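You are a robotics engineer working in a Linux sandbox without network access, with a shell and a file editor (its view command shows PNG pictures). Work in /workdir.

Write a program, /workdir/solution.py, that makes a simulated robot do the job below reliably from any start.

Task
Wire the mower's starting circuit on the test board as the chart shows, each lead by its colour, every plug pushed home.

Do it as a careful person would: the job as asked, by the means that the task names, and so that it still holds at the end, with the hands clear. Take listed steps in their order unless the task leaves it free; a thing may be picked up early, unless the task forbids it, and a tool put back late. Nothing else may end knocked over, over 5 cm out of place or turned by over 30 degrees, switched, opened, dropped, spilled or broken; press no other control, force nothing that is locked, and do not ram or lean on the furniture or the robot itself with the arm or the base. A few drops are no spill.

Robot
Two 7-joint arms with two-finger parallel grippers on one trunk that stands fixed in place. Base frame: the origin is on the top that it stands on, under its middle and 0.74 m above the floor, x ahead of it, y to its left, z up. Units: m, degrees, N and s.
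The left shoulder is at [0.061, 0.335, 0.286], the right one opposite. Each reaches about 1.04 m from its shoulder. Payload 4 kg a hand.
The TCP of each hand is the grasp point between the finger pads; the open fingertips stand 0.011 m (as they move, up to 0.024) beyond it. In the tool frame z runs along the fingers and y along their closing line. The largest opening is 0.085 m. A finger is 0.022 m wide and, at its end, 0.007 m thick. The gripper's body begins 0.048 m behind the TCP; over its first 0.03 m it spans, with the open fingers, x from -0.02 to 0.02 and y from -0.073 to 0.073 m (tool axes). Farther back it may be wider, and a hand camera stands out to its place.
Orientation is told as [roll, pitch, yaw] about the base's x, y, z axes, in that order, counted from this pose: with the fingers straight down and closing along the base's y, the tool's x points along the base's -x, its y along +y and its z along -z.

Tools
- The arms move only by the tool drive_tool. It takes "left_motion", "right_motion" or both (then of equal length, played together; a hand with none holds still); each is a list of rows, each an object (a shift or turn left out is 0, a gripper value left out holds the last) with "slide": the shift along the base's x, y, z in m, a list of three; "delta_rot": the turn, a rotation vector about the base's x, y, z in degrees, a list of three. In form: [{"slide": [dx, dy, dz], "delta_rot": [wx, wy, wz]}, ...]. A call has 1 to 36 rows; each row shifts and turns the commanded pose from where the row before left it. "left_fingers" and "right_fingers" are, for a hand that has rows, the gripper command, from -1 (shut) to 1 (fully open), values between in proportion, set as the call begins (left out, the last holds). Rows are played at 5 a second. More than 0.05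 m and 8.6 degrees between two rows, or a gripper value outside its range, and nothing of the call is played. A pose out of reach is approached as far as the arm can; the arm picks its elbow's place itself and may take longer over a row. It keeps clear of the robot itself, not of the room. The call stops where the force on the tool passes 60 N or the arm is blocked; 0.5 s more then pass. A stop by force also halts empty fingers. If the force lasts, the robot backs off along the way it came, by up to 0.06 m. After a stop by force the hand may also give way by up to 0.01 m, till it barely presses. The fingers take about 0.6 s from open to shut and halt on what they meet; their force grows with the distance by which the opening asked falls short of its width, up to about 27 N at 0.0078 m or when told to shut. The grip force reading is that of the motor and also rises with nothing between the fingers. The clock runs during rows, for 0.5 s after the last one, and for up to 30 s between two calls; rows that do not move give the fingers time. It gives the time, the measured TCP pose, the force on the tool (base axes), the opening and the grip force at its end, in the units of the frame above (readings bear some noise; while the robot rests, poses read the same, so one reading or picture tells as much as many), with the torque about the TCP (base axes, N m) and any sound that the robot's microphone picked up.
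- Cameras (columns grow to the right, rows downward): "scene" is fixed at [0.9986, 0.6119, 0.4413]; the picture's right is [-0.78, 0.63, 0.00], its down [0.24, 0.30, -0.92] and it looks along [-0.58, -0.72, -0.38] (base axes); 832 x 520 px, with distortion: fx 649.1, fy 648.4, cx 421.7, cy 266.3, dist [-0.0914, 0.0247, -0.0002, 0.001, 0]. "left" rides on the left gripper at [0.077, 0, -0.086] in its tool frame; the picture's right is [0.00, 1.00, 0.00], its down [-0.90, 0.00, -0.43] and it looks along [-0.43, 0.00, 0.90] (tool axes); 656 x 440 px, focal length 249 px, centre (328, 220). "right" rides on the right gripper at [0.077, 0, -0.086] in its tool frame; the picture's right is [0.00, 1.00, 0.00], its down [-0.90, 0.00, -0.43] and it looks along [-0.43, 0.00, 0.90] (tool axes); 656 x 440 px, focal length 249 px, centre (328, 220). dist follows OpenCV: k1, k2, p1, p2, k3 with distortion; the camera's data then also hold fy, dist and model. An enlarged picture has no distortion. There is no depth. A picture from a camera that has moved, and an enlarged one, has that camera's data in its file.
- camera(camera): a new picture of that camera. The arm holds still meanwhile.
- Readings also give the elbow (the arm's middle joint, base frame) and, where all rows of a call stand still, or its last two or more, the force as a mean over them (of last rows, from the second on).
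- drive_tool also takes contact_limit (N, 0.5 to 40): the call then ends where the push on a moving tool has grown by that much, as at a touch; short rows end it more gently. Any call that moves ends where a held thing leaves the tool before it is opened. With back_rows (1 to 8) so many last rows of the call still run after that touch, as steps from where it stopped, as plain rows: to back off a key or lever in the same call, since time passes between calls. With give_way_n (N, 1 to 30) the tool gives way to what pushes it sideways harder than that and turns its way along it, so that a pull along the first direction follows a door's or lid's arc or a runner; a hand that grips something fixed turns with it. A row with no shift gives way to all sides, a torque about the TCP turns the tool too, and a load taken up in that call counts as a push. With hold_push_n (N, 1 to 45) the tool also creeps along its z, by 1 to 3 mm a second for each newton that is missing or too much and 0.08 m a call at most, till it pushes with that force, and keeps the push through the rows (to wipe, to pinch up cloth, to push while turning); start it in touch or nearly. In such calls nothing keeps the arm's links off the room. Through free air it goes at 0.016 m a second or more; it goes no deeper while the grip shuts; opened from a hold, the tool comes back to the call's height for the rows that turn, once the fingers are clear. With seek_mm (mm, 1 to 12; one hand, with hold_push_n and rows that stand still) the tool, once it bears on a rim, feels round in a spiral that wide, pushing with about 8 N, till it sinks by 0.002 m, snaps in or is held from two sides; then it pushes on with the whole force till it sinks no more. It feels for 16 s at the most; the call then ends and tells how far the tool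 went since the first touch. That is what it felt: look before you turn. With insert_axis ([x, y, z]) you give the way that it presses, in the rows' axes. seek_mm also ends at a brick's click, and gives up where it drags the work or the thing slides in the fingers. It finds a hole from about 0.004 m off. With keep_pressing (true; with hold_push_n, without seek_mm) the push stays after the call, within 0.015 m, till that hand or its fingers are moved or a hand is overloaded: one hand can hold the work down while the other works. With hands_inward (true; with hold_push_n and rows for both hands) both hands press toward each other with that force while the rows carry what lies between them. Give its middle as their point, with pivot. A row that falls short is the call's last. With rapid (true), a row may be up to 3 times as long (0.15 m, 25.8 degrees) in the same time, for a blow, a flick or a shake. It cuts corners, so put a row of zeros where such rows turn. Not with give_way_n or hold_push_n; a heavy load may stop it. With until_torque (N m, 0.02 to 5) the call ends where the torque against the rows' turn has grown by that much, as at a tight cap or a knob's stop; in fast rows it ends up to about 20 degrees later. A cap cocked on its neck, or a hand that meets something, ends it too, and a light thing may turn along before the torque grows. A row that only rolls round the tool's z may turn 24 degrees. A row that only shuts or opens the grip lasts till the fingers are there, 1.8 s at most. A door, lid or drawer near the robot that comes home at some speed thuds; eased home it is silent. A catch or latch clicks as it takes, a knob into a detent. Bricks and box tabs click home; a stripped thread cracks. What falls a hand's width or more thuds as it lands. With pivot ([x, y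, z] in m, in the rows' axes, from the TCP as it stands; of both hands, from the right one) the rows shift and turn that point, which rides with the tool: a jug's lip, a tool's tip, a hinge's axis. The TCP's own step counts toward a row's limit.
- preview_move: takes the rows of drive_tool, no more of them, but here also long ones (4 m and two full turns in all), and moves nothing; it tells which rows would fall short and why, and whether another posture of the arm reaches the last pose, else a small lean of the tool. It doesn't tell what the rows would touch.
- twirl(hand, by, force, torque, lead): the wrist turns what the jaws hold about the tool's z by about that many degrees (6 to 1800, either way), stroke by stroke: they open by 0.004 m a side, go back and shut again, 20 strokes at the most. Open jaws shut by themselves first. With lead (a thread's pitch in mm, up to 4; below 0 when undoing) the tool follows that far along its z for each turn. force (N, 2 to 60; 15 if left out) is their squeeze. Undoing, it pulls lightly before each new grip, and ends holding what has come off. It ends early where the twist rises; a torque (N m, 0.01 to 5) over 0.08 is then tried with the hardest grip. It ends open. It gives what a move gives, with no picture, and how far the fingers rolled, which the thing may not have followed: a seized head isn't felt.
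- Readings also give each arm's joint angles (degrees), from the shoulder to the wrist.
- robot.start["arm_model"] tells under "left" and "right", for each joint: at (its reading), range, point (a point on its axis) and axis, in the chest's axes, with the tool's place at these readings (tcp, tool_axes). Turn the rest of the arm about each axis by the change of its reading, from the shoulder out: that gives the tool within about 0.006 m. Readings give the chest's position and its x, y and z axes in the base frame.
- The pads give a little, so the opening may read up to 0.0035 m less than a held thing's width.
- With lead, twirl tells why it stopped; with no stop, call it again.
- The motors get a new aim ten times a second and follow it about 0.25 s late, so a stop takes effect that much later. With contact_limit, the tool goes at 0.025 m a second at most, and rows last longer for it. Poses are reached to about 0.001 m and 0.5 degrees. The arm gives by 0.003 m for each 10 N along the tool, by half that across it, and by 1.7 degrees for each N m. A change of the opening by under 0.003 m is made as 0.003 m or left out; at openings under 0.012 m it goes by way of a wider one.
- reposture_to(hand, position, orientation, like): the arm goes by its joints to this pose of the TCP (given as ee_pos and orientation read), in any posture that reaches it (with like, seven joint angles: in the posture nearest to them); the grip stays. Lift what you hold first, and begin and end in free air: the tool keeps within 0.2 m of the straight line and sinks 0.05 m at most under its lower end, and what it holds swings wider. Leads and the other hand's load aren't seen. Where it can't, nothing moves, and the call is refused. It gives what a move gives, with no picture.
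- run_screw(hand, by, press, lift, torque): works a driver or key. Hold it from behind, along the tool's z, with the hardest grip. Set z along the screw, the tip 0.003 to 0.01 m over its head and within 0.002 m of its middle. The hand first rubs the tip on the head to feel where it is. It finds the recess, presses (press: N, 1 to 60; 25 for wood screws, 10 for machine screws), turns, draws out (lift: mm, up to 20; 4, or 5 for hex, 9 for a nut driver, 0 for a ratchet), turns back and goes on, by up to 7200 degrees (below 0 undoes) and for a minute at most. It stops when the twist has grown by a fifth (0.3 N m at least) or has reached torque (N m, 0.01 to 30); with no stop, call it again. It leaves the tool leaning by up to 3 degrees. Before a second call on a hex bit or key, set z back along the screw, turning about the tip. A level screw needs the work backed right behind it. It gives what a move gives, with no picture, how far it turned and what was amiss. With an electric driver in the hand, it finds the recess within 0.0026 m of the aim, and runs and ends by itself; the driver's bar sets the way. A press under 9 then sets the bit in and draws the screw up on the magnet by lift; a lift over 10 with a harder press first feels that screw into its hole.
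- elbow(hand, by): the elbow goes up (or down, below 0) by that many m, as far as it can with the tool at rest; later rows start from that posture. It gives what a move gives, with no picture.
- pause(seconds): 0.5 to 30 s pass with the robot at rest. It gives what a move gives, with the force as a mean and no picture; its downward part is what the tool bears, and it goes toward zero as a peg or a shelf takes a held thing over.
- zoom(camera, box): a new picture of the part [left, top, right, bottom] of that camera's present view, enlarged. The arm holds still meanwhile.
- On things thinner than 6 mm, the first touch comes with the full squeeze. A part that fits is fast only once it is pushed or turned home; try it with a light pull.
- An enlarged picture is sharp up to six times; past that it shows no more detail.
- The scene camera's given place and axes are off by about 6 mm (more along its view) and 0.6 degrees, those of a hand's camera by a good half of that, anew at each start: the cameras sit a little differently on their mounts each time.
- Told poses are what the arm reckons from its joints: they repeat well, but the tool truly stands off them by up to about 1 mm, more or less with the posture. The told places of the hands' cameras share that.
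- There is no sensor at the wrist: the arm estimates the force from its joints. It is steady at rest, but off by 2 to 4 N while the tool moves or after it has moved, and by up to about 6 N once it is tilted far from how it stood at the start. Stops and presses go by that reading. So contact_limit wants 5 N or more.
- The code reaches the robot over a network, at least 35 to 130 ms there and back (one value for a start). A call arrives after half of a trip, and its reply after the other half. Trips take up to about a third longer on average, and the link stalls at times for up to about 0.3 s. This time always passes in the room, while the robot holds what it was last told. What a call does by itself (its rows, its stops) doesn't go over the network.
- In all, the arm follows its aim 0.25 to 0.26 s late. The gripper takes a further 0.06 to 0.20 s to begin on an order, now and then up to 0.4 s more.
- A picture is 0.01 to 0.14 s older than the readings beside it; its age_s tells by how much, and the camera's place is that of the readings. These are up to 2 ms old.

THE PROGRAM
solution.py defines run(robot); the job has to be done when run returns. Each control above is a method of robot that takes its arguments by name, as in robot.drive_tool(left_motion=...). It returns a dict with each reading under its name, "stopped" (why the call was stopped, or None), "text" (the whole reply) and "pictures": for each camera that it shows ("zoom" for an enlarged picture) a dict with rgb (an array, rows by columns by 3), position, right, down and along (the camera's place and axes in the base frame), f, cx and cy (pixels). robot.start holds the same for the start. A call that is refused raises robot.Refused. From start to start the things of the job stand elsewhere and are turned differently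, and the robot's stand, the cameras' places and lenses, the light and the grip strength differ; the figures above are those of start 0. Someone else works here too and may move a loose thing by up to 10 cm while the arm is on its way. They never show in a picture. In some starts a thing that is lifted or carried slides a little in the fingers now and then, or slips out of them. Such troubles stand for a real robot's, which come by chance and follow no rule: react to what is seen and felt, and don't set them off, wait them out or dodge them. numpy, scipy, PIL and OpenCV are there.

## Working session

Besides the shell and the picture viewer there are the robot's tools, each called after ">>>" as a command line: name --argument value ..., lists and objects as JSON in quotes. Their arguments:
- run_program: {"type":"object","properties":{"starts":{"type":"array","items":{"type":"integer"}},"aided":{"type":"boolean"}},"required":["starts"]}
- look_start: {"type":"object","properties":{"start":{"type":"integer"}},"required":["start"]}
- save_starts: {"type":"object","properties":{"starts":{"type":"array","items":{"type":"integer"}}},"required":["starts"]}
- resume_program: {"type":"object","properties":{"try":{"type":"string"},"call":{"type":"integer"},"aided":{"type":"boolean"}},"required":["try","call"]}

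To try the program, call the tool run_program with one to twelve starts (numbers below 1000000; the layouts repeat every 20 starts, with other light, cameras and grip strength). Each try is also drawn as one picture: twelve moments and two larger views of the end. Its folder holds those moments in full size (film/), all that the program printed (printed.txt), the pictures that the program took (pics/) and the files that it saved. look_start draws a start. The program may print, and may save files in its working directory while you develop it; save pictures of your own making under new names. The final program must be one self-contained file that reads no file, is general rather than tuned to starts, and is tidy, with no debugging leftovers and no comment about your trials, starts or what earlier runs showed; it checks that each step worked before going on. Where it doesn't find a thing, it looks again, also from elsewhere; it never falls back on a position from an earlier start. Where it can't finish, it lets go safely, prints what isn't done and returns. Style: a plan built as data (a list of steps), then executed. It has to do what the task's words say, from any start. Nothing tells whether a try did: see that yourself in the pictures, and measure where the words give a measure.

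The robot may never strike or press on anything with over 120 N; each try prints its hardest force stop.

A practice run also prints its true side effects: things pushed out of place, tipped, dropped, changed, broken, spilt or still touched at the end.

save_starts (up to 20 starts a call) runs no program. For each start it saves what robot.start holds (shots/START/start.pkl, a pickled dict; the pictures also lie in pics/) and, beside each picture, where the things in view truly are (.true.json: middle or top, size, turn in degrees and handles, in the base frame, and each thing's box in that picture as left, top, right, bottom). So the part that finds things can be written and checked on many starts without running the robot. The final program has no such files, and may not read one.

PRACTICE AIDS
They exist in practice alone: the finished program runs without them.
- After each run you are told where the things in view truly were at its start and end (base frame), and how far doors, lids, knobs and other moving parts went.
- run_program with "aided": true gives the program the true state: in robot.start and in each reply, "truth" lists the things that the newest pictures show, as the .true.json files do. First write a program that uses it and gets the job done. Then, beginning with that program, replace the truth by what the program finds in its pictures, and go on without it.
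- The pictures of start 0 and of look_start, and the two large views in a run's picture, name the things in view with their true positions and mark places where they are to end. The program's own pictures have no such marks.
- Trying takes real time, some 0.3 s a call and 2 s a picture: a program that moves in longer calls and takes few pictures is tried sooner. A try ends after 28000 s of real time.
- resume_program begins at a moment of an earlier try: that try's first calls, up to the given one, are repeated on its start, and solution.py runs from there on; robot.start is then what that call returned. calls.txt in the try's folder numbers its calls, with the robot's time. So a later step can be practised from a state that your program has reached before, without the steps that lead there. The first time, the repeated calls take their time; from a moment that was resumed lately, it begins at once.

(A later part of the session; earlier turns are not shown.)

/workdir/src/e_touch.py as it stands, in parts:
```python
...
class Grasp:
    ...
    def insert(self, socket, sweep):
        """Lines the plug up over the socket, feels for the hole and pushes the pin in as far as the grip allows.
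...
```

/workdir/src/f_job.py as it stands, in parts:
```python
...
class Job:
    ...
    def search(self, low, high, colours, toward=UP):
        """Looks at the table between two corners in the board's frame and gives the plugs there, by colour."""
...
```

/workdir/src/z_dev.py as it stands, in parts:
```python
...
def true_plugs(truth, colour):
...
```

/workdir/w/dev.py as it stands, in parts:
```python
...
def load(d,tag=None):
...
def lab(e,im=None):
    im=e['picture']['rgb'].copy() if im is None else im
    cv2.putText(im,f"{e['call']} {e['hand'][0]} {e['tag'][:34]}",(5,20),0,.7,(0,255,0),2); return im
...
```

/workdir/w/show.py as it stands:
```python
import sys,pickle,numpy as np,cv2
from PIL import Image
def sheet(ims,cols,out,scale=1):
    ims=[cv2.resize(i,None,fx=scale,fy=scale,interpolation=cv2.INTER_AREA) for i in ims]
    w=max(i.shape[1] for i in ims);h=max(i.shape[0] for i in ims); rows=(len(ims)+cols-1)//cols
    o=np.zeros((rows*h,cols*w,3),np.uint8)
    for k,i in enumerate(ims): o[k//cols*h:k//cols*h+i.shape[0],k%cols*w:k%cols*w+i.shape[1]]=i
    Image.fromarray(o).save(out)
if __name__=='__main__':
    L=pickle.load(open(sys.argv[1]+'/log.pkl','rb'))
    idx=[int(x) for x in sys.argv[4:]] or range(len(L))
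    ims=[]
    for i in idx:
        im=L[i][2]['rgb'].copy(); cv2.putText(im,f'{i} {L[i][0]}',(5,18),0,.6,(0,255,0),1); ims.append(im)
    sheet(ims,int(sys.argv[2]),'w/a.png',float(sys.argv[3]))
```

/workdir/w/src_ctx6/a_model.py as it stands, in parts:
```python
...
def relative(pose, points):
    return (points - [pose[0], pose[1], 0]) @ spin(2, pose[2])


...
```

```bash
cd /workdir && grep -E "^\[(35[0-9]|36[0-9]) " runs/019_start305/notes.txt | cut -c1-200 | head -60; awk '$1>=350 && $1<=366' runs/019_start305/moves.txt | sed -E 's/q\[[^]]*\]//; s/\{"left joints allow[^]]*\]//' | cut -c1-260; python3 w/dev.py runs/019_start305 3 0.8 342 351 352 355 360 
```

```text
[353 t596]    prior 1.12 err(along,y,w) [ 1.2 -0.9 -1.7] tilt 0.2 true tilt 1 yaw -156.0 z 0.091
[353 t596]    held 1.27 err(along,y,w) [ 0.1 -0.9 -1. ] tilt 0.7 true tilt 1 yaw -156.0 z 0.091
[354 t596] socket 0.41 [ 0.2797 -1.5191  0.514 ]
[355 t598]    settle mm [ 0.0544 -0.2263 -0.6234]
[356 t602] peck [0. 0. 0.] depth 4.998
[357 t602]    prior 1.27 err(along,y,w) [ 0.5 -0.8 -1.6] tilt 0.1 true tilt 0 yaw -156.0 z 0.073
[357 t602]    held 0.96 err(along,y,w) [ 2.9 -0.9  3.6] tilt 6.3 true tilt 0 yaw -156.0 z 0.073
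[357 t602]    in? True 7.592 [1.1346 1.899 ] 6.259
[357 t602]       load [0. 0. 0.] [0. 0. 0.] 0.0119
[358 t605]    pressed 10 - [0.3 1.3 1. ]
[359 t605]    prior 0.96 err(along,y,w) [ 2.7 -0.9  3.4] tilt 6.3 true tilt 0 yaw -156.0 z 0.073
[359 t605]    held 1.06 err(along,y,w) [ 3.  -0.9  3.4] tilt 5.7 true tilt 0 yaw -156.0 z 0.073
[359 t605]    in? True 7.693 [1.1688 1.9885] 5.676
[363 t610]    settle mm [-0.0884  0.7989  0.9242]
[364 t611]    pinch 0
[366 t617] TROUBLE its plug in motor + is gone
[366 t617] move right 0.1 [0.266, -0.447, 0.081, 270.0, 90.0, 60.0, 180.0, 0.0] [0.266, -0.447, 0.081, 270.0, 90.0, 60.0, 180.0, 0.0]
350 t593.2 repos left [0.2742, -0.4257, 0.1774] [0.0, 61.9, 53.3] F[-1.1, 0.6, -3.4] op 0.0119 42.6  [ 1. -0.  1.  0. -1.  1.  0.]  
351 t595.2 repos left [0.2764, -0.4287, 0.123] [0.1, 75.1, 60.2] F[-1.7, -1.3, -3.6] op 0.0119 43.3  [ 1. -0.  3. -0. -2.  2. -0.]  
352 t596.1 drive left [0.2755, -0.4308, 0.11] [-0.2, 68.8, 59.9] F[-1.6, -0.2, -2.7] op 0.0119 42.8    }
355 t598.2 drive left [0.2753, -0.4324, 0.0988] [0.4, 69.3, 60.5] F[-1.4, -0.1, -2.5] op 0.0119 42.6    }
356 t602.1 drive left [0.2753, -0.432, 0.0914] [0.1, 69.6, 60.1] F[-1.5, -0.2, -1.3] op 0.0119 43.0   stopped in row 15 (left hand): the force on the tool changed by as much as was asked; the commanded pose now lies on the row's line, as far along as the tool 
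358 t604.8 drive left [0.2753, -0.4321, 0.0916] [0.2, 69.6, 60.2] F[-1.2, 1.1, -0.3] op 0.0119 42.4    }
360 t606.7 drive left [0.2743, -0.4328, 0.0906] [0.1, 69.6, 60.1] F[-1.5, -0.1, -3.0] op 0.0224 0.0    }
361 t608.4 drive left [0.2758, -0.4328, 0.1043] [0.2, 69.5, 60.1] F[-2.3, 0.3, -2.9] op 0.0224 0.0    }
362 t609.2 drive left [0.2758, -0.4328, 0.1043] [0.1, 69.6, 60.1] F[-2.5, 0.2, -2.8] op 0.0224 0.1    }
363 t610.0 drive left [0.2752, -0.4319, 0.1056] [0.1, 69.6, 60.1] F[-2.4, 0.0, -2.9] op 0.0224 0.1    }
364 t611.3 drive left [0.2751, -0.4319, 0.1056] [0.1, 69.6, 60.1] F[-2.4, -0.1, -2.9] op 0.0 34.4    }
365 t612.9 drive left [0.2751, -0.4319, 0.1055] [0.1, 69.6, 60.1] F[-2.3, -0.1, -2.8] op 0.0221 0.2    }
366 t617.1 drive left [0.3073, -0.3754, 0.1898] [0.0, 69.5, 60.0] F[-1.4, 0.0, -3.8] op 0.0221 0.1    }Traceback (most recent call last):
  File "/workdir/w/dev.py", line 29, in <module>
    sheet([lab(e) for e in L],int(sys.argv[2]),'/workdir/w/a.png',float(sys.argv[3]))
    ~~~~~^^^^^^^^^^^^^^^^^^^^^^^^^^^^^^^^^^^^^^^^^^^^^^^^^^^^^^^^^^^^^^^^^^^^^^^^^^^^
  File "/workdir/w/show.py", line 5, in sheet
    w=max(i.shape[1] for i in ims);h=max(i.shape[0] for i in ims); rows=(len(ims)+cols-1)//cols
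ValueError: max() iterable argument is empty
```

```bash
cd /workdir && python3 - <<'E'
import sys; sys.path.insert(0,'w')
from dev import *
L=load('runs/019_start310')
print([(e['call'],e['tag'][:14]) for e in L if e['call']>450])
sel=[e for e in L if e['call'] in (456,459,463)]+[e for e in L if 'inspect' in e['tag']][2::8][:0]
ins=[e for e in L if 'inspect' in e['tag']]
sel+=[ins[6],ins[14],ins[22]]
sheet([lab(e) for e in sel],3,'w/a.png',0.9)
E
grep inspect runs/019_start310/notes.txt | grep "battery -"
```

```text
[(455, 'measure'), (456, 'sight_hole/ins'), (459, 'measure'), (463, 'measure'), (474, 'dev_seated/adv'), (476, 'search/locate'), (477, 'search/locate'), (480, 'search/locate'), (481, 'search/locate'), (482, 'search/locate'), (483, 'search/locate'), (484, 'search/locate'), (485, 'confirm/search'), (486, 'confirm/search'), (487, 'confirm/search'), (491, 'look_closely'), (493, 'look_closely'), (498, 'measure'), (507, 'measure'), (508, 'sight_hole/ins'), (512, 'measure'), (518, 'dev_seated/adv'), (521, 'inspect/run'), (522, 'inspect/run'), (523, 'inspect/run'), (524, 'inspect/run'), (525, 'inspect/run'), (526, 'inspect/run'), (527, 'inspect/run'), (528, 'inspect/run'), (530, 'inspect/run'), (531, 'inspect/run'), (532, 'inspect/run'), (533, 'inspect/run'), (534, 'inspect/run'), (535, 'inspect/run'), (536, 'inspect/run'), (537, 'inspect/run'), (539, 'inspect/run'), (540, 'inspect/run'), (541, 'inspect/run'), (542, 'inspect/run'), (543, 'inspect/run'), (544, 'inspect/run'), (545, 'inspect/run'), (546, 'inspect/run')]
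[527 t933] inspect battery - 0.52 [-1.   0.9  2.2] socket 0.32 true [-0.  0.  4.]
[536 t940] inspect battery - 0.49 [-0.6  0.1  0.9] socket 0.33 true [-0.  0.  4.]
[545 t945] inspect battery - 0.41 [-0.1  1.2 -0.7] socket 0.17 true [-0.  0.  4.]
```

View /workdir/w/a.png

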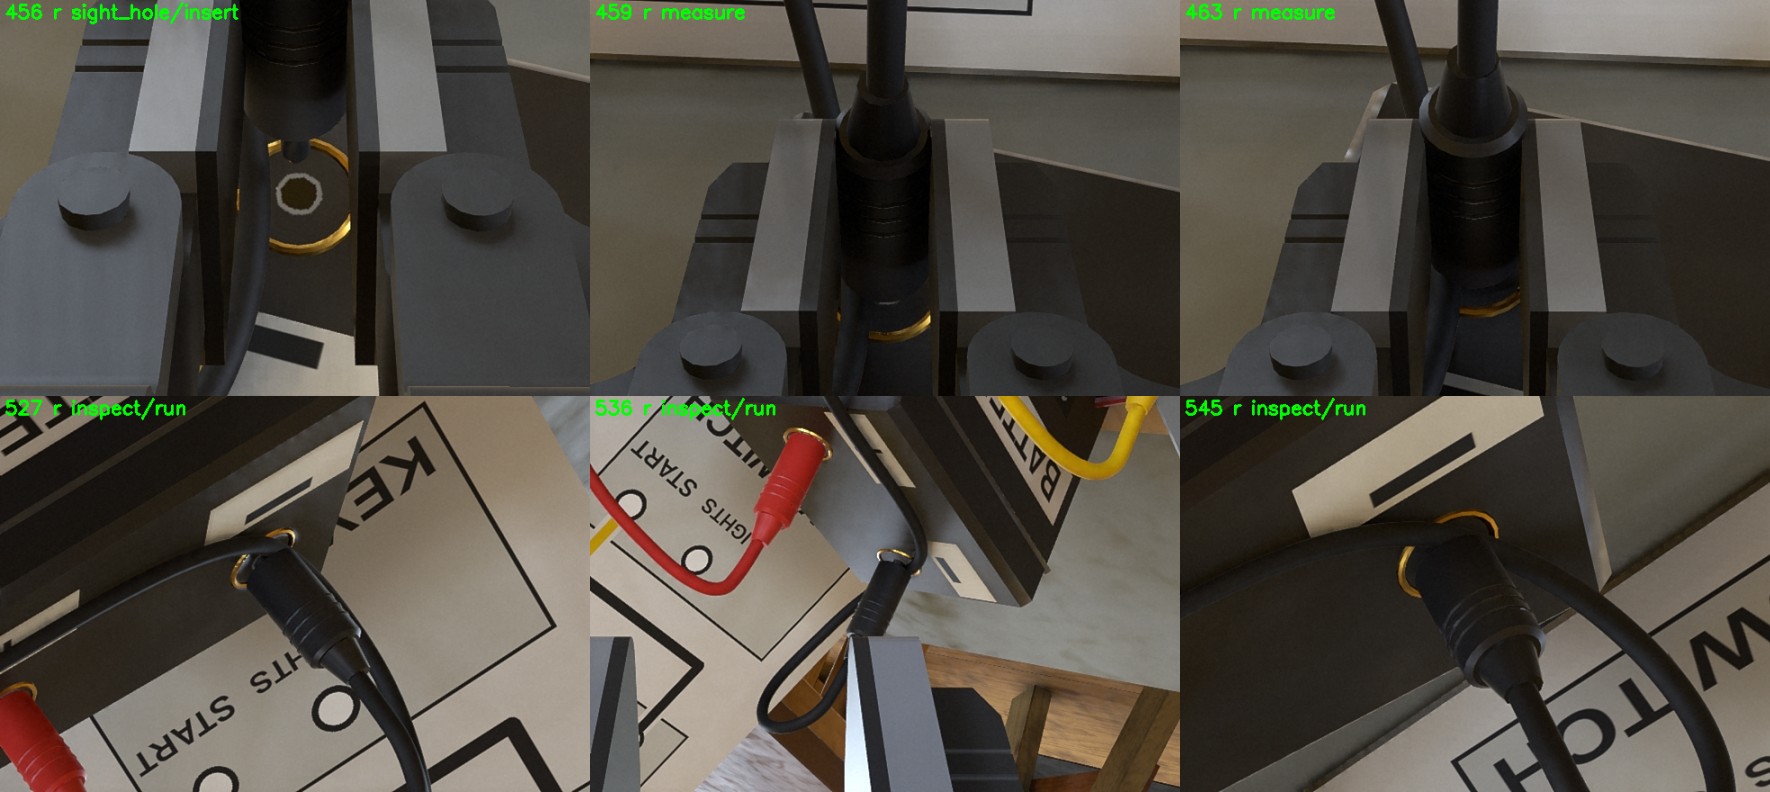

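```bash
cd /workdir && grep -E "^\[(47[5-9]|48[0-9]|49[0-5]|59[0-9]|6[0-9][0-9]) " runs/019_start304/notes.txt | cut -c1-200 | head -60; python3 - <<'E'
import sys; sys.path.insert(0,'w')
from dev import *
L=load('runs/019_start304')
print([(e['call'],e['tag'][:8]) for e in L if 470<e['call']<496 or e['call']>586])
for e in L:
    if e['call'] in (472,478,480,588,591,603,609,615,621,630): print(e['call'],[(np.round(relative(e['board'],t[0]),3).tolist(),t[2]['yaw']-90,t[2].get('tilt')) for t in true_plugs(e['truth'],'blue')])
E
```

```text
[475 t776]    found blue TRUE 0.68 0.69 0.68 [0.139, 0.168, 0.006] 29 3.2
[475 t776]    option solenoid OUT True 0 1.7 left
[475 t776] move left 1.7 [0.552, 0.069, 0.006, 22.0, 1.0, 15.0, 180.0, 0.0] [0.356, 0.046, 0.094, 60.0, 90.0, 15.0, 180.0, 0.0]
[481 t788] close [] 0.65 [1.5598 0.5243 1.5221]
[481 t788]    lying 0.65 err(along,y,w) [ 2.4  1.4 -1.7] tilt 75.6 true tilt 75 yaw 110.0 z 0.009
[483 t793]    gap mm 4.586
[486 t798]    gap mm 4.986
[489 t803]    gap mm -0.7141
[491 t808]    ploughed 0.18 err(along,y,w) [32.7 21.8  5.3] tilt 76.3 true tilt 71 yaw 78.0 z 0.009
[495 t818] TROUBLE the fingers shut to 0.0000 m, which isn't a plug alone
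[495 t818] move left 3.6 [0.466, -0.047, 0.067, 195.0, 90.0, 48.0, 0.0, 0.0] [0.272, 0.281, 0.006, 165.0, 0.0, 48.0, 0.0, 0.0]
[602 t1001]    found blue FALSE 0.65 0.67 0.54 [0.003, 0.216, 0.007] 97 22.8
[603 t1001]    found blue FALSE 0.55 0.59 0.52 [0.007, 0.196, 0.018] 92 37.7
[603 t1001]    option motor + True 0 inf None
[603 t1001]    option motor + False 0 2 left
[603 t1001] move left 2 [0.415, 0.117, 0.007, 90.0, -1.0, -40.0, 180.0, 0.0] [0.373, 0.241, 0.006, 85.0, 0.0, -40.0, 180.0, 0.0]
[611 t1021] close [] 0.16 [ 2.9997  5.0519 -0.8291]
[611 t1021] TROUBLE its plug isn't where it was seen
[619 t1036]    found blue FALSE 0.57 0.56 0.26 [0.035, 0.226, 0.006] -5 39.7
[632 t1054] TROUBLE no loose plug of it was found
[(473, 'search/l'), (474, 'search/l'), (475, 'confirm/'), (479, 'look_clo'), (481, 'look_clo'), (491, 'plough'), (588, 'dev_seat'), (590, 'search/l'), (591, 'search/l'), (597, 'search/l'), (598, 'search/l'), (599, 'search/l'), (600, 'search/l'), (601, 'search/l'), (602, 'confirm/'), (603, 'confirm/'), (609, 'look_clo'), (611, 'look_clo'), (617, 'search/l'), (618, 'search/l'), (619, 'confirm/'), (621, 'search/l'), (622, 'search/l'), (623, 'search/l'), (624, 'search/l'), (625, 'search/l'), (628, 'search/l'), (629, 'search/l'), (630, 'search/l'), (631, 'search/l'), (632, 'search/l')]
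588 [([0.004, 0.238, 0.021], -110.0, 36), ([-0.057, 0.145, 0.083], -80.0, 1)]
591 [([0.004, 0.238, 0.021], -110.0, 36), ([-0.057, 0.145, 0.083], -80.0, 1)]
603 [([0.004, 0.238, 0.021], -110.0, 36), ([-0.057, 0.145, 0.083], -80.0, 1)]
609 [([0.004, 0.238, 0.021], -110.0, 36), ([-0.057, 0.145, 0.083], -80.0, 1)]
621 [([0.004, 0.238, 0.021], -110.0, 36), ([-0.057, 0.145, 0.083], -80.0, 1)]
630 [([0.004, 0.238, 0.021], -110.0, 36), ([-0.057, 0.145, 0.083], -80.0, 1)]
```

```bash
cd /workdir && python3 w/dev.py runs/019_start304 3 0.9 473 481 491 590 609 617
```

```text
(no output)
```

View /workdir/w/a.png

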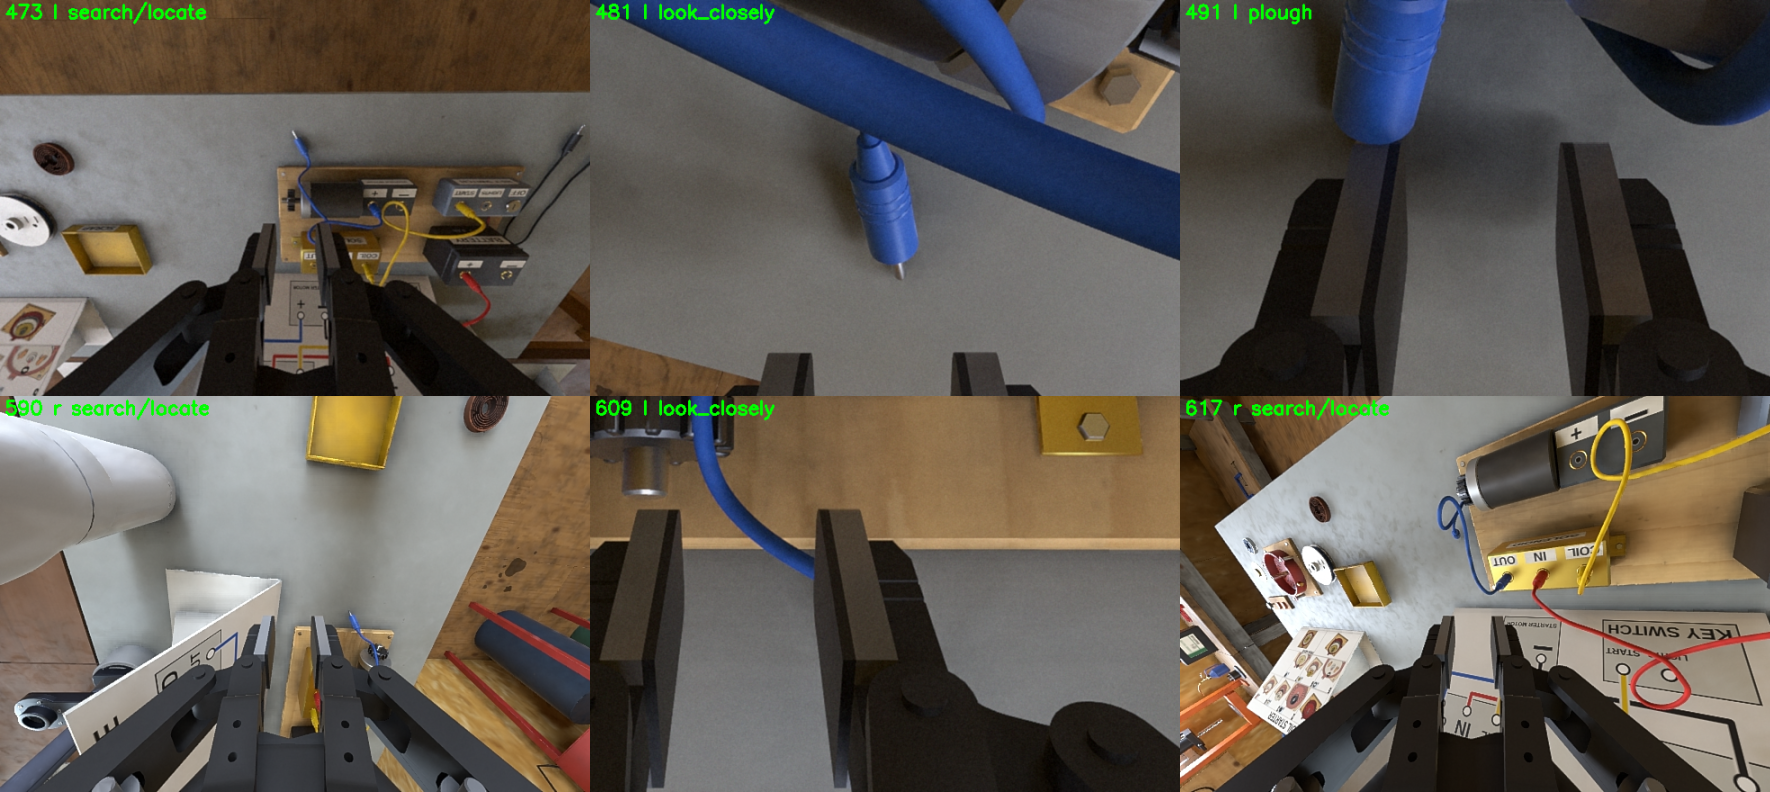

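```bash
cd /workdir && grep -E "^\[(26[0-7]|5[345][0-9]) " runs/019_start304/notes.txt | cut -c1-200 | head -40; grep -E "took|==" runs/019_start306/notes.txt | tr '\n' ' '; sed -n 1,40p w/plot.py
```

```text
[260 t461] SEATED solenoid IN [-0. -0.  0.]
[260 t461] took 204 s real
[260 t461] == wire the blue lead
[266 t469]    found blue TRUE 0.78 0.86 0.67 [0.136, 0.235, 0.006] 15 1.9
[267 t469]    found blue TRUE 0.67 0.69 0.68 [0.153, 0.19, 0.006] 17 1.7
[267 t469]    option motor + True 2.7 1.5 right
[267 t469] move right 1.5 [0.549, 0.137, 0.006, 15.0, -4.0, 23.0, 180.0, 0.0] [0.466, -0.047, 0.074, -45.0, 90.0, 23.0, 180.0, 0.0]
[533 t882]    found blue FALSE 0.52 0.55 0.32 [-0.077, 0.425, 0.006] 152 77.6
[557 t930]    option solenoid OUT True 3.2 1.7 right
[557 t930] move right 1.7 [0.273, 0.275, 0.006, 150.0, -0.0, 41.0, 0.0, 0.0] [0.356, 0.046, 0.094, 120.0, 90.0, 41.0, 0.0, 0.0]
[0 t0] == raise the hands [2 t2] took 1 s real [2 t2] == find the board [9 t23] took 18 s real [9 t23] == read the chart [12 t28] took 6 s real [12 t28] == calibrate the left camera [29 t70] took 30 s real [29 t70] == calibrate the right camera [43 t105] took 33 s real [43 t105] == survey the table [75 t135] took 83 s real [75 t135] == wire the yellow lead [151 t278] took 181 s real [151 t278] == wire the red lead [226 t395] took 151 s real [226 t395] == wire the blue lead [344 t585] took 329 s real [344 t585] == wire the black lead [418 t709] took 178 s real [418 t709] == inspect the plugs [445 t725] took 32 s real [445 t725] == park the hands [447 t730] took 4 s real import cv2,numpy as np
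class Map:
    def __init__(s,boxes,title,x=(-.25,.3),y=(-.3,.5),k=800):
        s.x,s.y,s.k=x,y,k; s.im=np.full((int((x[1]-x[0])*k),int((y[1]-y[0])*k),3),255,np.uint8)
        for lo,hi,_ in boxes: cv2.rectangle(s.im,s.p(lo),s.p(hi),(120,120,120),1)
        cv2.putText(s.im,title,(5,15),0,.5,(0,0,0),1)
    def p(s,q): return int((q[1]-s.y[0])*s.k),int((q[0]-s.x[0])*s.k)
    def dot(s,q,col=(0,0,0),r=1): cv2.circle(s.im,s.p(q),r,col,-1)
    def arrow(s,q,yaw,c,L=.012):
        col=cv2.applyColorMap(np.uint8([[np.clip(c,0,1)*255]]),cv2.COLORMAP_JET)[0,0][::-1].tolist() if np.isscalar(c) else c
        cv2.arrowedLine(s.im,s.p(q),s.p((q[0]+L*np.cos(yaw),q[1]+L*np.sin(yaw))),col,1,cv2.LINE_AA,tipLength=.2)
```

```bash
cd /workdir && grep -l "pop" runs/01[6-9]*/moves.txt; grep -h -B2 "pop" runs/01[7-9]*/moves.txt | sed -E 's/q\[[^]]*\]//; s/\{"(left|right) joints allow[^]]*\]//' | cut -c1-330 | head -40; cat runs/01[7-9]*/notes.txt | grep " lying" | python3 -c "
import sys,re
import numpy as np
r=[(float(m[1]),float(m[2])) for l in sys.stdin for m in [re.search(r'tilt ([\d.]+) true tilt ([\d.]+)',l)] if m]
r=np.array(r); t=90-np.abs(90-r[:,1]); print(len(r), np.percentile(np.abs(r[:,0]-t),[50,90,99])); print(np.sort(90-t)[::-1][:30])"
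```

```text
runs/017_start201/moves.txt
runs/017_start204/moves.txt
runs/017_start205/moves.txt
runs/017_start206/moves.txt
runs/017_start207/moves.txt
runs/017_start208/moves.txt
runs/017_start209/moves.txt
runs/017_start210/moves.txt
runs/017_start212/moves.txt
runs/017_start214/moves.txt
runs/017_start215/moves.txt
runs/019_start304/moves.txt
runs/019_start305/moves.txt
1341 t2393.8 drive right [0.3664, -0.2887, 0.1272] [0.5, 53.0, -74.5] F[1.2, 0.0, -0.9] op 0.0224 0.0    }
1342 t2395.2 drive right [0.3665, -0.2888, 0.1271] [0.1, 53.2, -74.8] F[0.0, 1.9, -1.9] op 0.012 27.5    }
1343 t2397.6 drive right [0.3664, -0.2894, 0.1673] [0.2, 53.2, -74.8] F[1.7, -2.0, -3.3] op 0.012 27.8    , 'heard': 'pop'}
--
190 t378.8 drive right [0.3681, -0.0656, 0.0986] [0.1, 66.9, -60.3] F[-0.3, 0.2, 1.0] op 0.0221 0.1    }
191 t380.4 drive right [0.3678, -0.0657, 0.0988] [0.0, 67.0, -60.3] F[-2.1, 0.0, 2.4] op 0.0119 22.7    }
192 t382.7 drive right [0.3679, -0.0653, 0.1382] [0.1, 66.9, -60.3] F[-3.2, 0.5, -0.2] op 0.0119 22.7    , 'heard': 'pop'}
--
346 t668.3 drive left [0.4644, -0.1663, 0.0795] [-0.4, 60.0, 90.0] F[1.1, 1.0, 1.5] op 0.0224 0.1    }
347 t669.8 drive left [0.4657, -0.1669, 0.0805] [-0.6, 60.1, 89.9] F[3.2, -0.7, 4.2] op 0.0119 22.4    }
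348 t672.0 drive left [0.4646, -0.1665, 0.1203] [-0.4, 59.9, 90.0] F[0.1, 0.6, 1.7] op 0.0119 23.3    , 'heard': 'pop'}
--
731 t1399.4 drive left [0.4497, -0.0562, 0.0859] [0.4, 53.3, -149.6] F[2.1, 4.4, 7.8] op 0.0221 0.0    }
732 t1400.8 drive left [0.449, -0.0567, 0.0848] [0.1, 53.1, -149.8] F[2.7, 0.7, 6.3] op 0.0116 22.6    }
733 t1402.9 drive left [0.4474, -0.0577, 0.1228] [-0.1, 52.7, -150.0] F[3.1, 0.4, 1.3] op 0.0116 22.5    , 'heard': 'pop'}
--
943 t1679.3 drive right [0.1782, -0.6595, 0.1278] [-0.2, -48.9, -150.0] F[1.7, -0.2, -2.0] op 0.0221 0.1    }
944 t1680.7 drive right [0.1791, -0.6589, 0.1282] [-0.1, -48.9, -150.0] F[1.6, -1.0, -1.6] op 0.012 29.9    }
945 t1683.1 drive right [0.1788, -0.6597, 0.1675] [-0.1, -48.8, -150.0] F[-1.5, -0.8, -3.9] op 0.012 29.9    , 'heard': 'pop'}
--
1106 t1966.4 drive right [0.1619, -0.6681, 0.1576] [-0.4, -29.9, 165.2] F[-2.8, -0.3, -3.5] op 0.0221 0.0    }
1107 t1967.2 drive right [0.1595, -0.6689, 0.1576] [-0.1, -29.4, 164.5] F[-1.5, -0.6, -1.8] op 0.0221 0.0    }
1108 t1968.2 drive right [0.1591, -0.6671, 0.1584] [-0.4, -29.8, 164.7] F[2.1, 3.7, -5.5] op 0.0029 26.1   stopped in row 1 (right hand): the force on the tool passed its limit at 60 N (the readings are from after the stop); the commanded pose is now the measured one , 'heard': 'pop', 'stops so far': '1, the hardest at 60 N', 's
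--
674 t1147.6 drive right [0.1784, -0.5911, 0.1271] [0.0, 53.3, 30.1] F[-0.8, 1.1, -0.9] op 0.022 0.0    }
675 t1149.2 drive right [0.1785, -0.5911, 0.1271] [-0.2, 53.3, 29.7] F[-1.3, -0.2, -1.2] op 0.0119 32.4    }
676 t1151.5 drive right [0.1788, -0.5906, 0.1668] [-0.1, 53.2, 29.8] F[-1.5, 0.9, -3.6] op 0.0119 33.6    , 'heard': 'pop'}
--
830 t1434.2 drive right [0.1713, -0.3851, 0.1015] [-0.3, -49.0, -135.2] F[-0.2, 2.1, -2.1] op 0.022 0.1    }
831 t1435.6 drive right [0.1714, -0.3852, 0.1016] [-0.2, -49.0, -135.2] F[0.2, 1.7, -1.9] op 0.0119 33.2    }
832 t1437.9 drive right [0.1714, -0.3852, 0.1415] [-0.3, -48.9, -135.2] F[-0.9, 0.6, -4.8] op 0.0119 33.1    , 'heard': 'pop'}
--
1526 t2662.1 drive left [0.1711, -0.3396, 0.0943] [0.2, 75.0, 45.3] F[1.6, 1.2, 3.4] op 0.022 0.1    }
1527 t2663.6 drive left [0.171, -0.3395, 0.0943] [0.3, 75.1, 45.3] F[1.1, 1.8, 4.1] op 0.0119 33.3    }
1528 t2666.0 drive left [0.1718, -0.3396, 0.1349] [0.0, 75.0, 45.1] F[2.0, -0.5, 0.4] op 0.0119 32.6    , 'heard': 'pop'}
--
578 t1100.0 drive left [0.1753, -0.3422, 0.0968] [-0.4, 67.1, 29.7] F[-2.2, 3.6, 3.0] op 0.022 0.0    }
579 t1101.5 drive left [0.1754, -0.3424, 0.0969] [-0.4, 66.7, 29.4] F[-2.8, 4.0, 2.9] op 0.012 28.6    }
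580 t1103.7 drive left [0.1758, -0.3425, 0.1372] [-0.5, 66.7, 29.3] F[-1.9, 1.7, -2.0] op 0.012 28.5    , 'heard': 'pop'}
--
262 [ 0.7    2.38  11.151]
[22. 20. 19. 19. 19. 19. 19. 19. 19. 19. 19. 18. 18. 18. 18. 16. 16. 15.
 15. 15. 13. 13. 13. 13. 12. 12. 12. 12. 12. 12.]
```

```bash
cd /workdir && grep -H "passed its limit" runs/01[5-9]*/moves.txt | sed -E 's/q\[[^]]*\]//; s/\{"(left|right) joints allow[^]]*\]//; s/stopped in row ([0-9]+) .*measured one/row \1/' | cut -c6-260; echo; grep -H "pop" runs/01[7-9]*/moves.txt | grep -v "op 0.01[12]" | sed -E 's/q\[[^]]*\]//; s/\{"(left|right) joints allow[^]]*\]//' | cut -c6-200; echo; cat runs/01[7-9]*/moves.txt | grep -o "'heard': '[^']*'" | sort | uniq -c
```

```text
017_start205/moves.txt:1108 t1968.2 drive right [0.1591, -0.6671, 0.1584] [-0.4, -29.8, 164.7] F[2.1, 3.7, -5.5] op 0.0029 26.1   row 1'}
017_start209/moves.txt:682 t1252.3 drive right [0.1659, -0.3958, 0.1309] [0.2, -44.5, -149.7] F[8.2, 5.0, -0.8] op 0.0024 45.1   row 2'}

017_start205/moves.txt:1108 t1968.2 drive right [0.1591, -0.6671, 0.1584] [-0.4, -29.8, 164.7] F[2.1, 3.7, -5.5] op 0.0029 26.1   stopped in row 1 (right hand): the force on the tool passed its l
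017_start208/moves.txt:296 t554.7 drive right [0.2766, -0.5709, 0.1102] [0.1, -48.7, -119.8] F[1.3, 1.1, -0.4] op 0.0 33.5   stopped in row 6 (right hand): the held thing left the tool; the comma
017_start208/moves.txt:500 t934.4 drive right [0.153, -0.4098, 0.1286] [1.1, -52.5, 74.2] F[-2.9, -4.0, 3.4] op 0.0024 37.0   stopped in row 15 (right hand): the force on the tool changed by as m
017_start209/moves.txt:682 t1252.3 drive right [0.1659, -0.3958, 0.1309] [0.2, -44.5, -149.7] F[8.2, 5.0, -0.8] op 0.0024 45.1   stopped in row 2 (right hand): the force on the tool passed its li
017_start209/moves.txt:816 t1496.0 drive right [0.1606, -0.6099, 0.1578] [0.3, -49.0, 74.8] F[2.6, -2.4, 1.9] op 0.0024 45.2    , 'heard': 'pop', 'stops so far': '1, the hardest at 60 N'}
017_start209/moves.txt:1049 t1956.5 drive left [0.1511, -0.3547, 0.1332] [0.6, -45.6, -150.6] F[-9.0, -8.6, 4.6] op 0.0019 45.2    , 'heard': 'pop', 'stops so far': '1, the hardest at 60 N'}

     35 'heard': 'pop'
    104 'heard': 'snap'
      5 'heard': 'thud'
      1 'heard': 'thud, thud'
```

```bash
cd /workdir && python3 - <<'E'
import glob,re,collections
import numpy as np
home=collections.defaultdict(list); gone=collections.defaultdict(list)
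for f in glob.glob('runs/01[7-9]*/notes.txt'):
    for l in open(f):
        m=re.search(r'inspect (\w+ \S+) ([-\d.]+) \[(.*?)\] socket ([-\d.]+) true (None|\[(.*?)\])',l)
        if not m or m[5]=='None': continue
        t=np.array(m[6].split(),float)
        (home if np.linalg.norm(t)<3 else gone)[f[5:17],m[1]].append((float(m[2]),float(m[4]),round(np.linalg.norm(t))))
print(len(home),len(gone))
print('home worst'); 
for k,v in sorted(home.items(),key=lambda kv:max(a-b for a,b,_ in kv[1]))[:10]: print(k,v)
print('first view diff pct',np.percentile([v[0][0]-v[0][1] for v in home.values()],[2,10,25,50]))
print('gone best')
for k,v in sorted(gone.items(),key=lambda kv:-max(a-b for a,b,_ in kv[1]))[:12]: print(k,v)
E
```

```text
59 53
home worst
('017_start201', 'battery -') [(0.22, 0.19, 0), (0.47, 0.28, 0), (0.39, 0.25, 0)]
('019_start306', 'battery -') [(0.41, 0.25, 0), (0.5, 0.23, 0), (0.5, 0.21, 0)]
('019_start310', 'motor -') [(0.58, 0.26, 0), (0.55, 0.22, 0), (0.52, 0.17, 0)]
('017_start217', 'battery -') [(0.56, 0.24, 0), (0.59, 0.24, 0), (0.51, 0.23, 0)]
('017_start214', 'motor -') [(0.49, 0.2, 1), (0.5, 0.18, 1), (0.52, 0.17, 1)]
('017_start214', 'battery -') [(0.6, 0.24, 1), (0.52, 0.24, 1), (0.43, 0.23, 1)]
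('017_start210', 'battery -') [(0.58, 0.23, 1), (0.58, 0.21, 1), (0.53, 0.23, 1)]
('017_start205', 'battery -') [(0.62, 0.27, 1), (0.59, 0.22, 1), (0.39, 0.27, 1)]
('017_start217', 'motor -') [(0.57, 0.17, 0), (0.59, 0.23, 0), (0.58, 0.18, 0)]
('017_start204', 'battery +') [(0.65, 0.25, 0), (0.66, 0.31, 0), (0.63, 0.25, 0)]
first view diff pct [0.1776 0.328  0.4    0.44  ]
gone best
('017_start215', 'switch START') [(0.71, 0.21, 5), (0.74, 0.42, 5), (0.71, 0.25, 5)]
('017_start208', 'solenoid IN') [(0.55, 0.16, 3), (0.59, 0.23, 3), (0.58, 0.13, 3)]
('017_start209', 'solenoid IN') [(0.48, 0.11, 7), (0.52, 0.14, 7), (0.21, 0.36, 7)]
('019_start310', 'battery -') [(0.52, 0.32, 4), (0.49, 0.33, 4), (0.41, 0.17, 4)]
('017_start206', 'solenoid COIL') [(0.35, 0.2, 20), (0.29, 0.2, 20), (0.2, 0.37, 20)]
('017_start206', 'solenoid IN') [(0.22, 0.1, 8), (0.23, 0.17, 8), (0.16, 0.14, 8)]
('017_start206', 'solenoid OUT') [(0.21, 0.69, 11), (0.15, 0.77, 11), (0.3, 0.26, 11)]
('017_start207', 'motor -') [(0.13, 0.3, 11), (0.24, 0.69, 11), (0.28, 0.26, 11)]
('017_start204', 'battery -') [(0.15, 0.65, 20), (0.15, 0.19, 20), (0.16, 0.75, 20)]
('017_start209', 'battery +') [(0.28, 0.36, 14), (0.15, 0.42, 14), (0.2, 0.61, 14)]
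('017_start201', 'motor +') [(0.21, 0.47, 12), (0.29, 0.81, 12), (0.21, 0.33, 12)]
('017_start201', 'solenoid COIL') [(0.17, 0.58, 920), (0.28, 0.42, 920), (0.19, 0.52, 920)]
```

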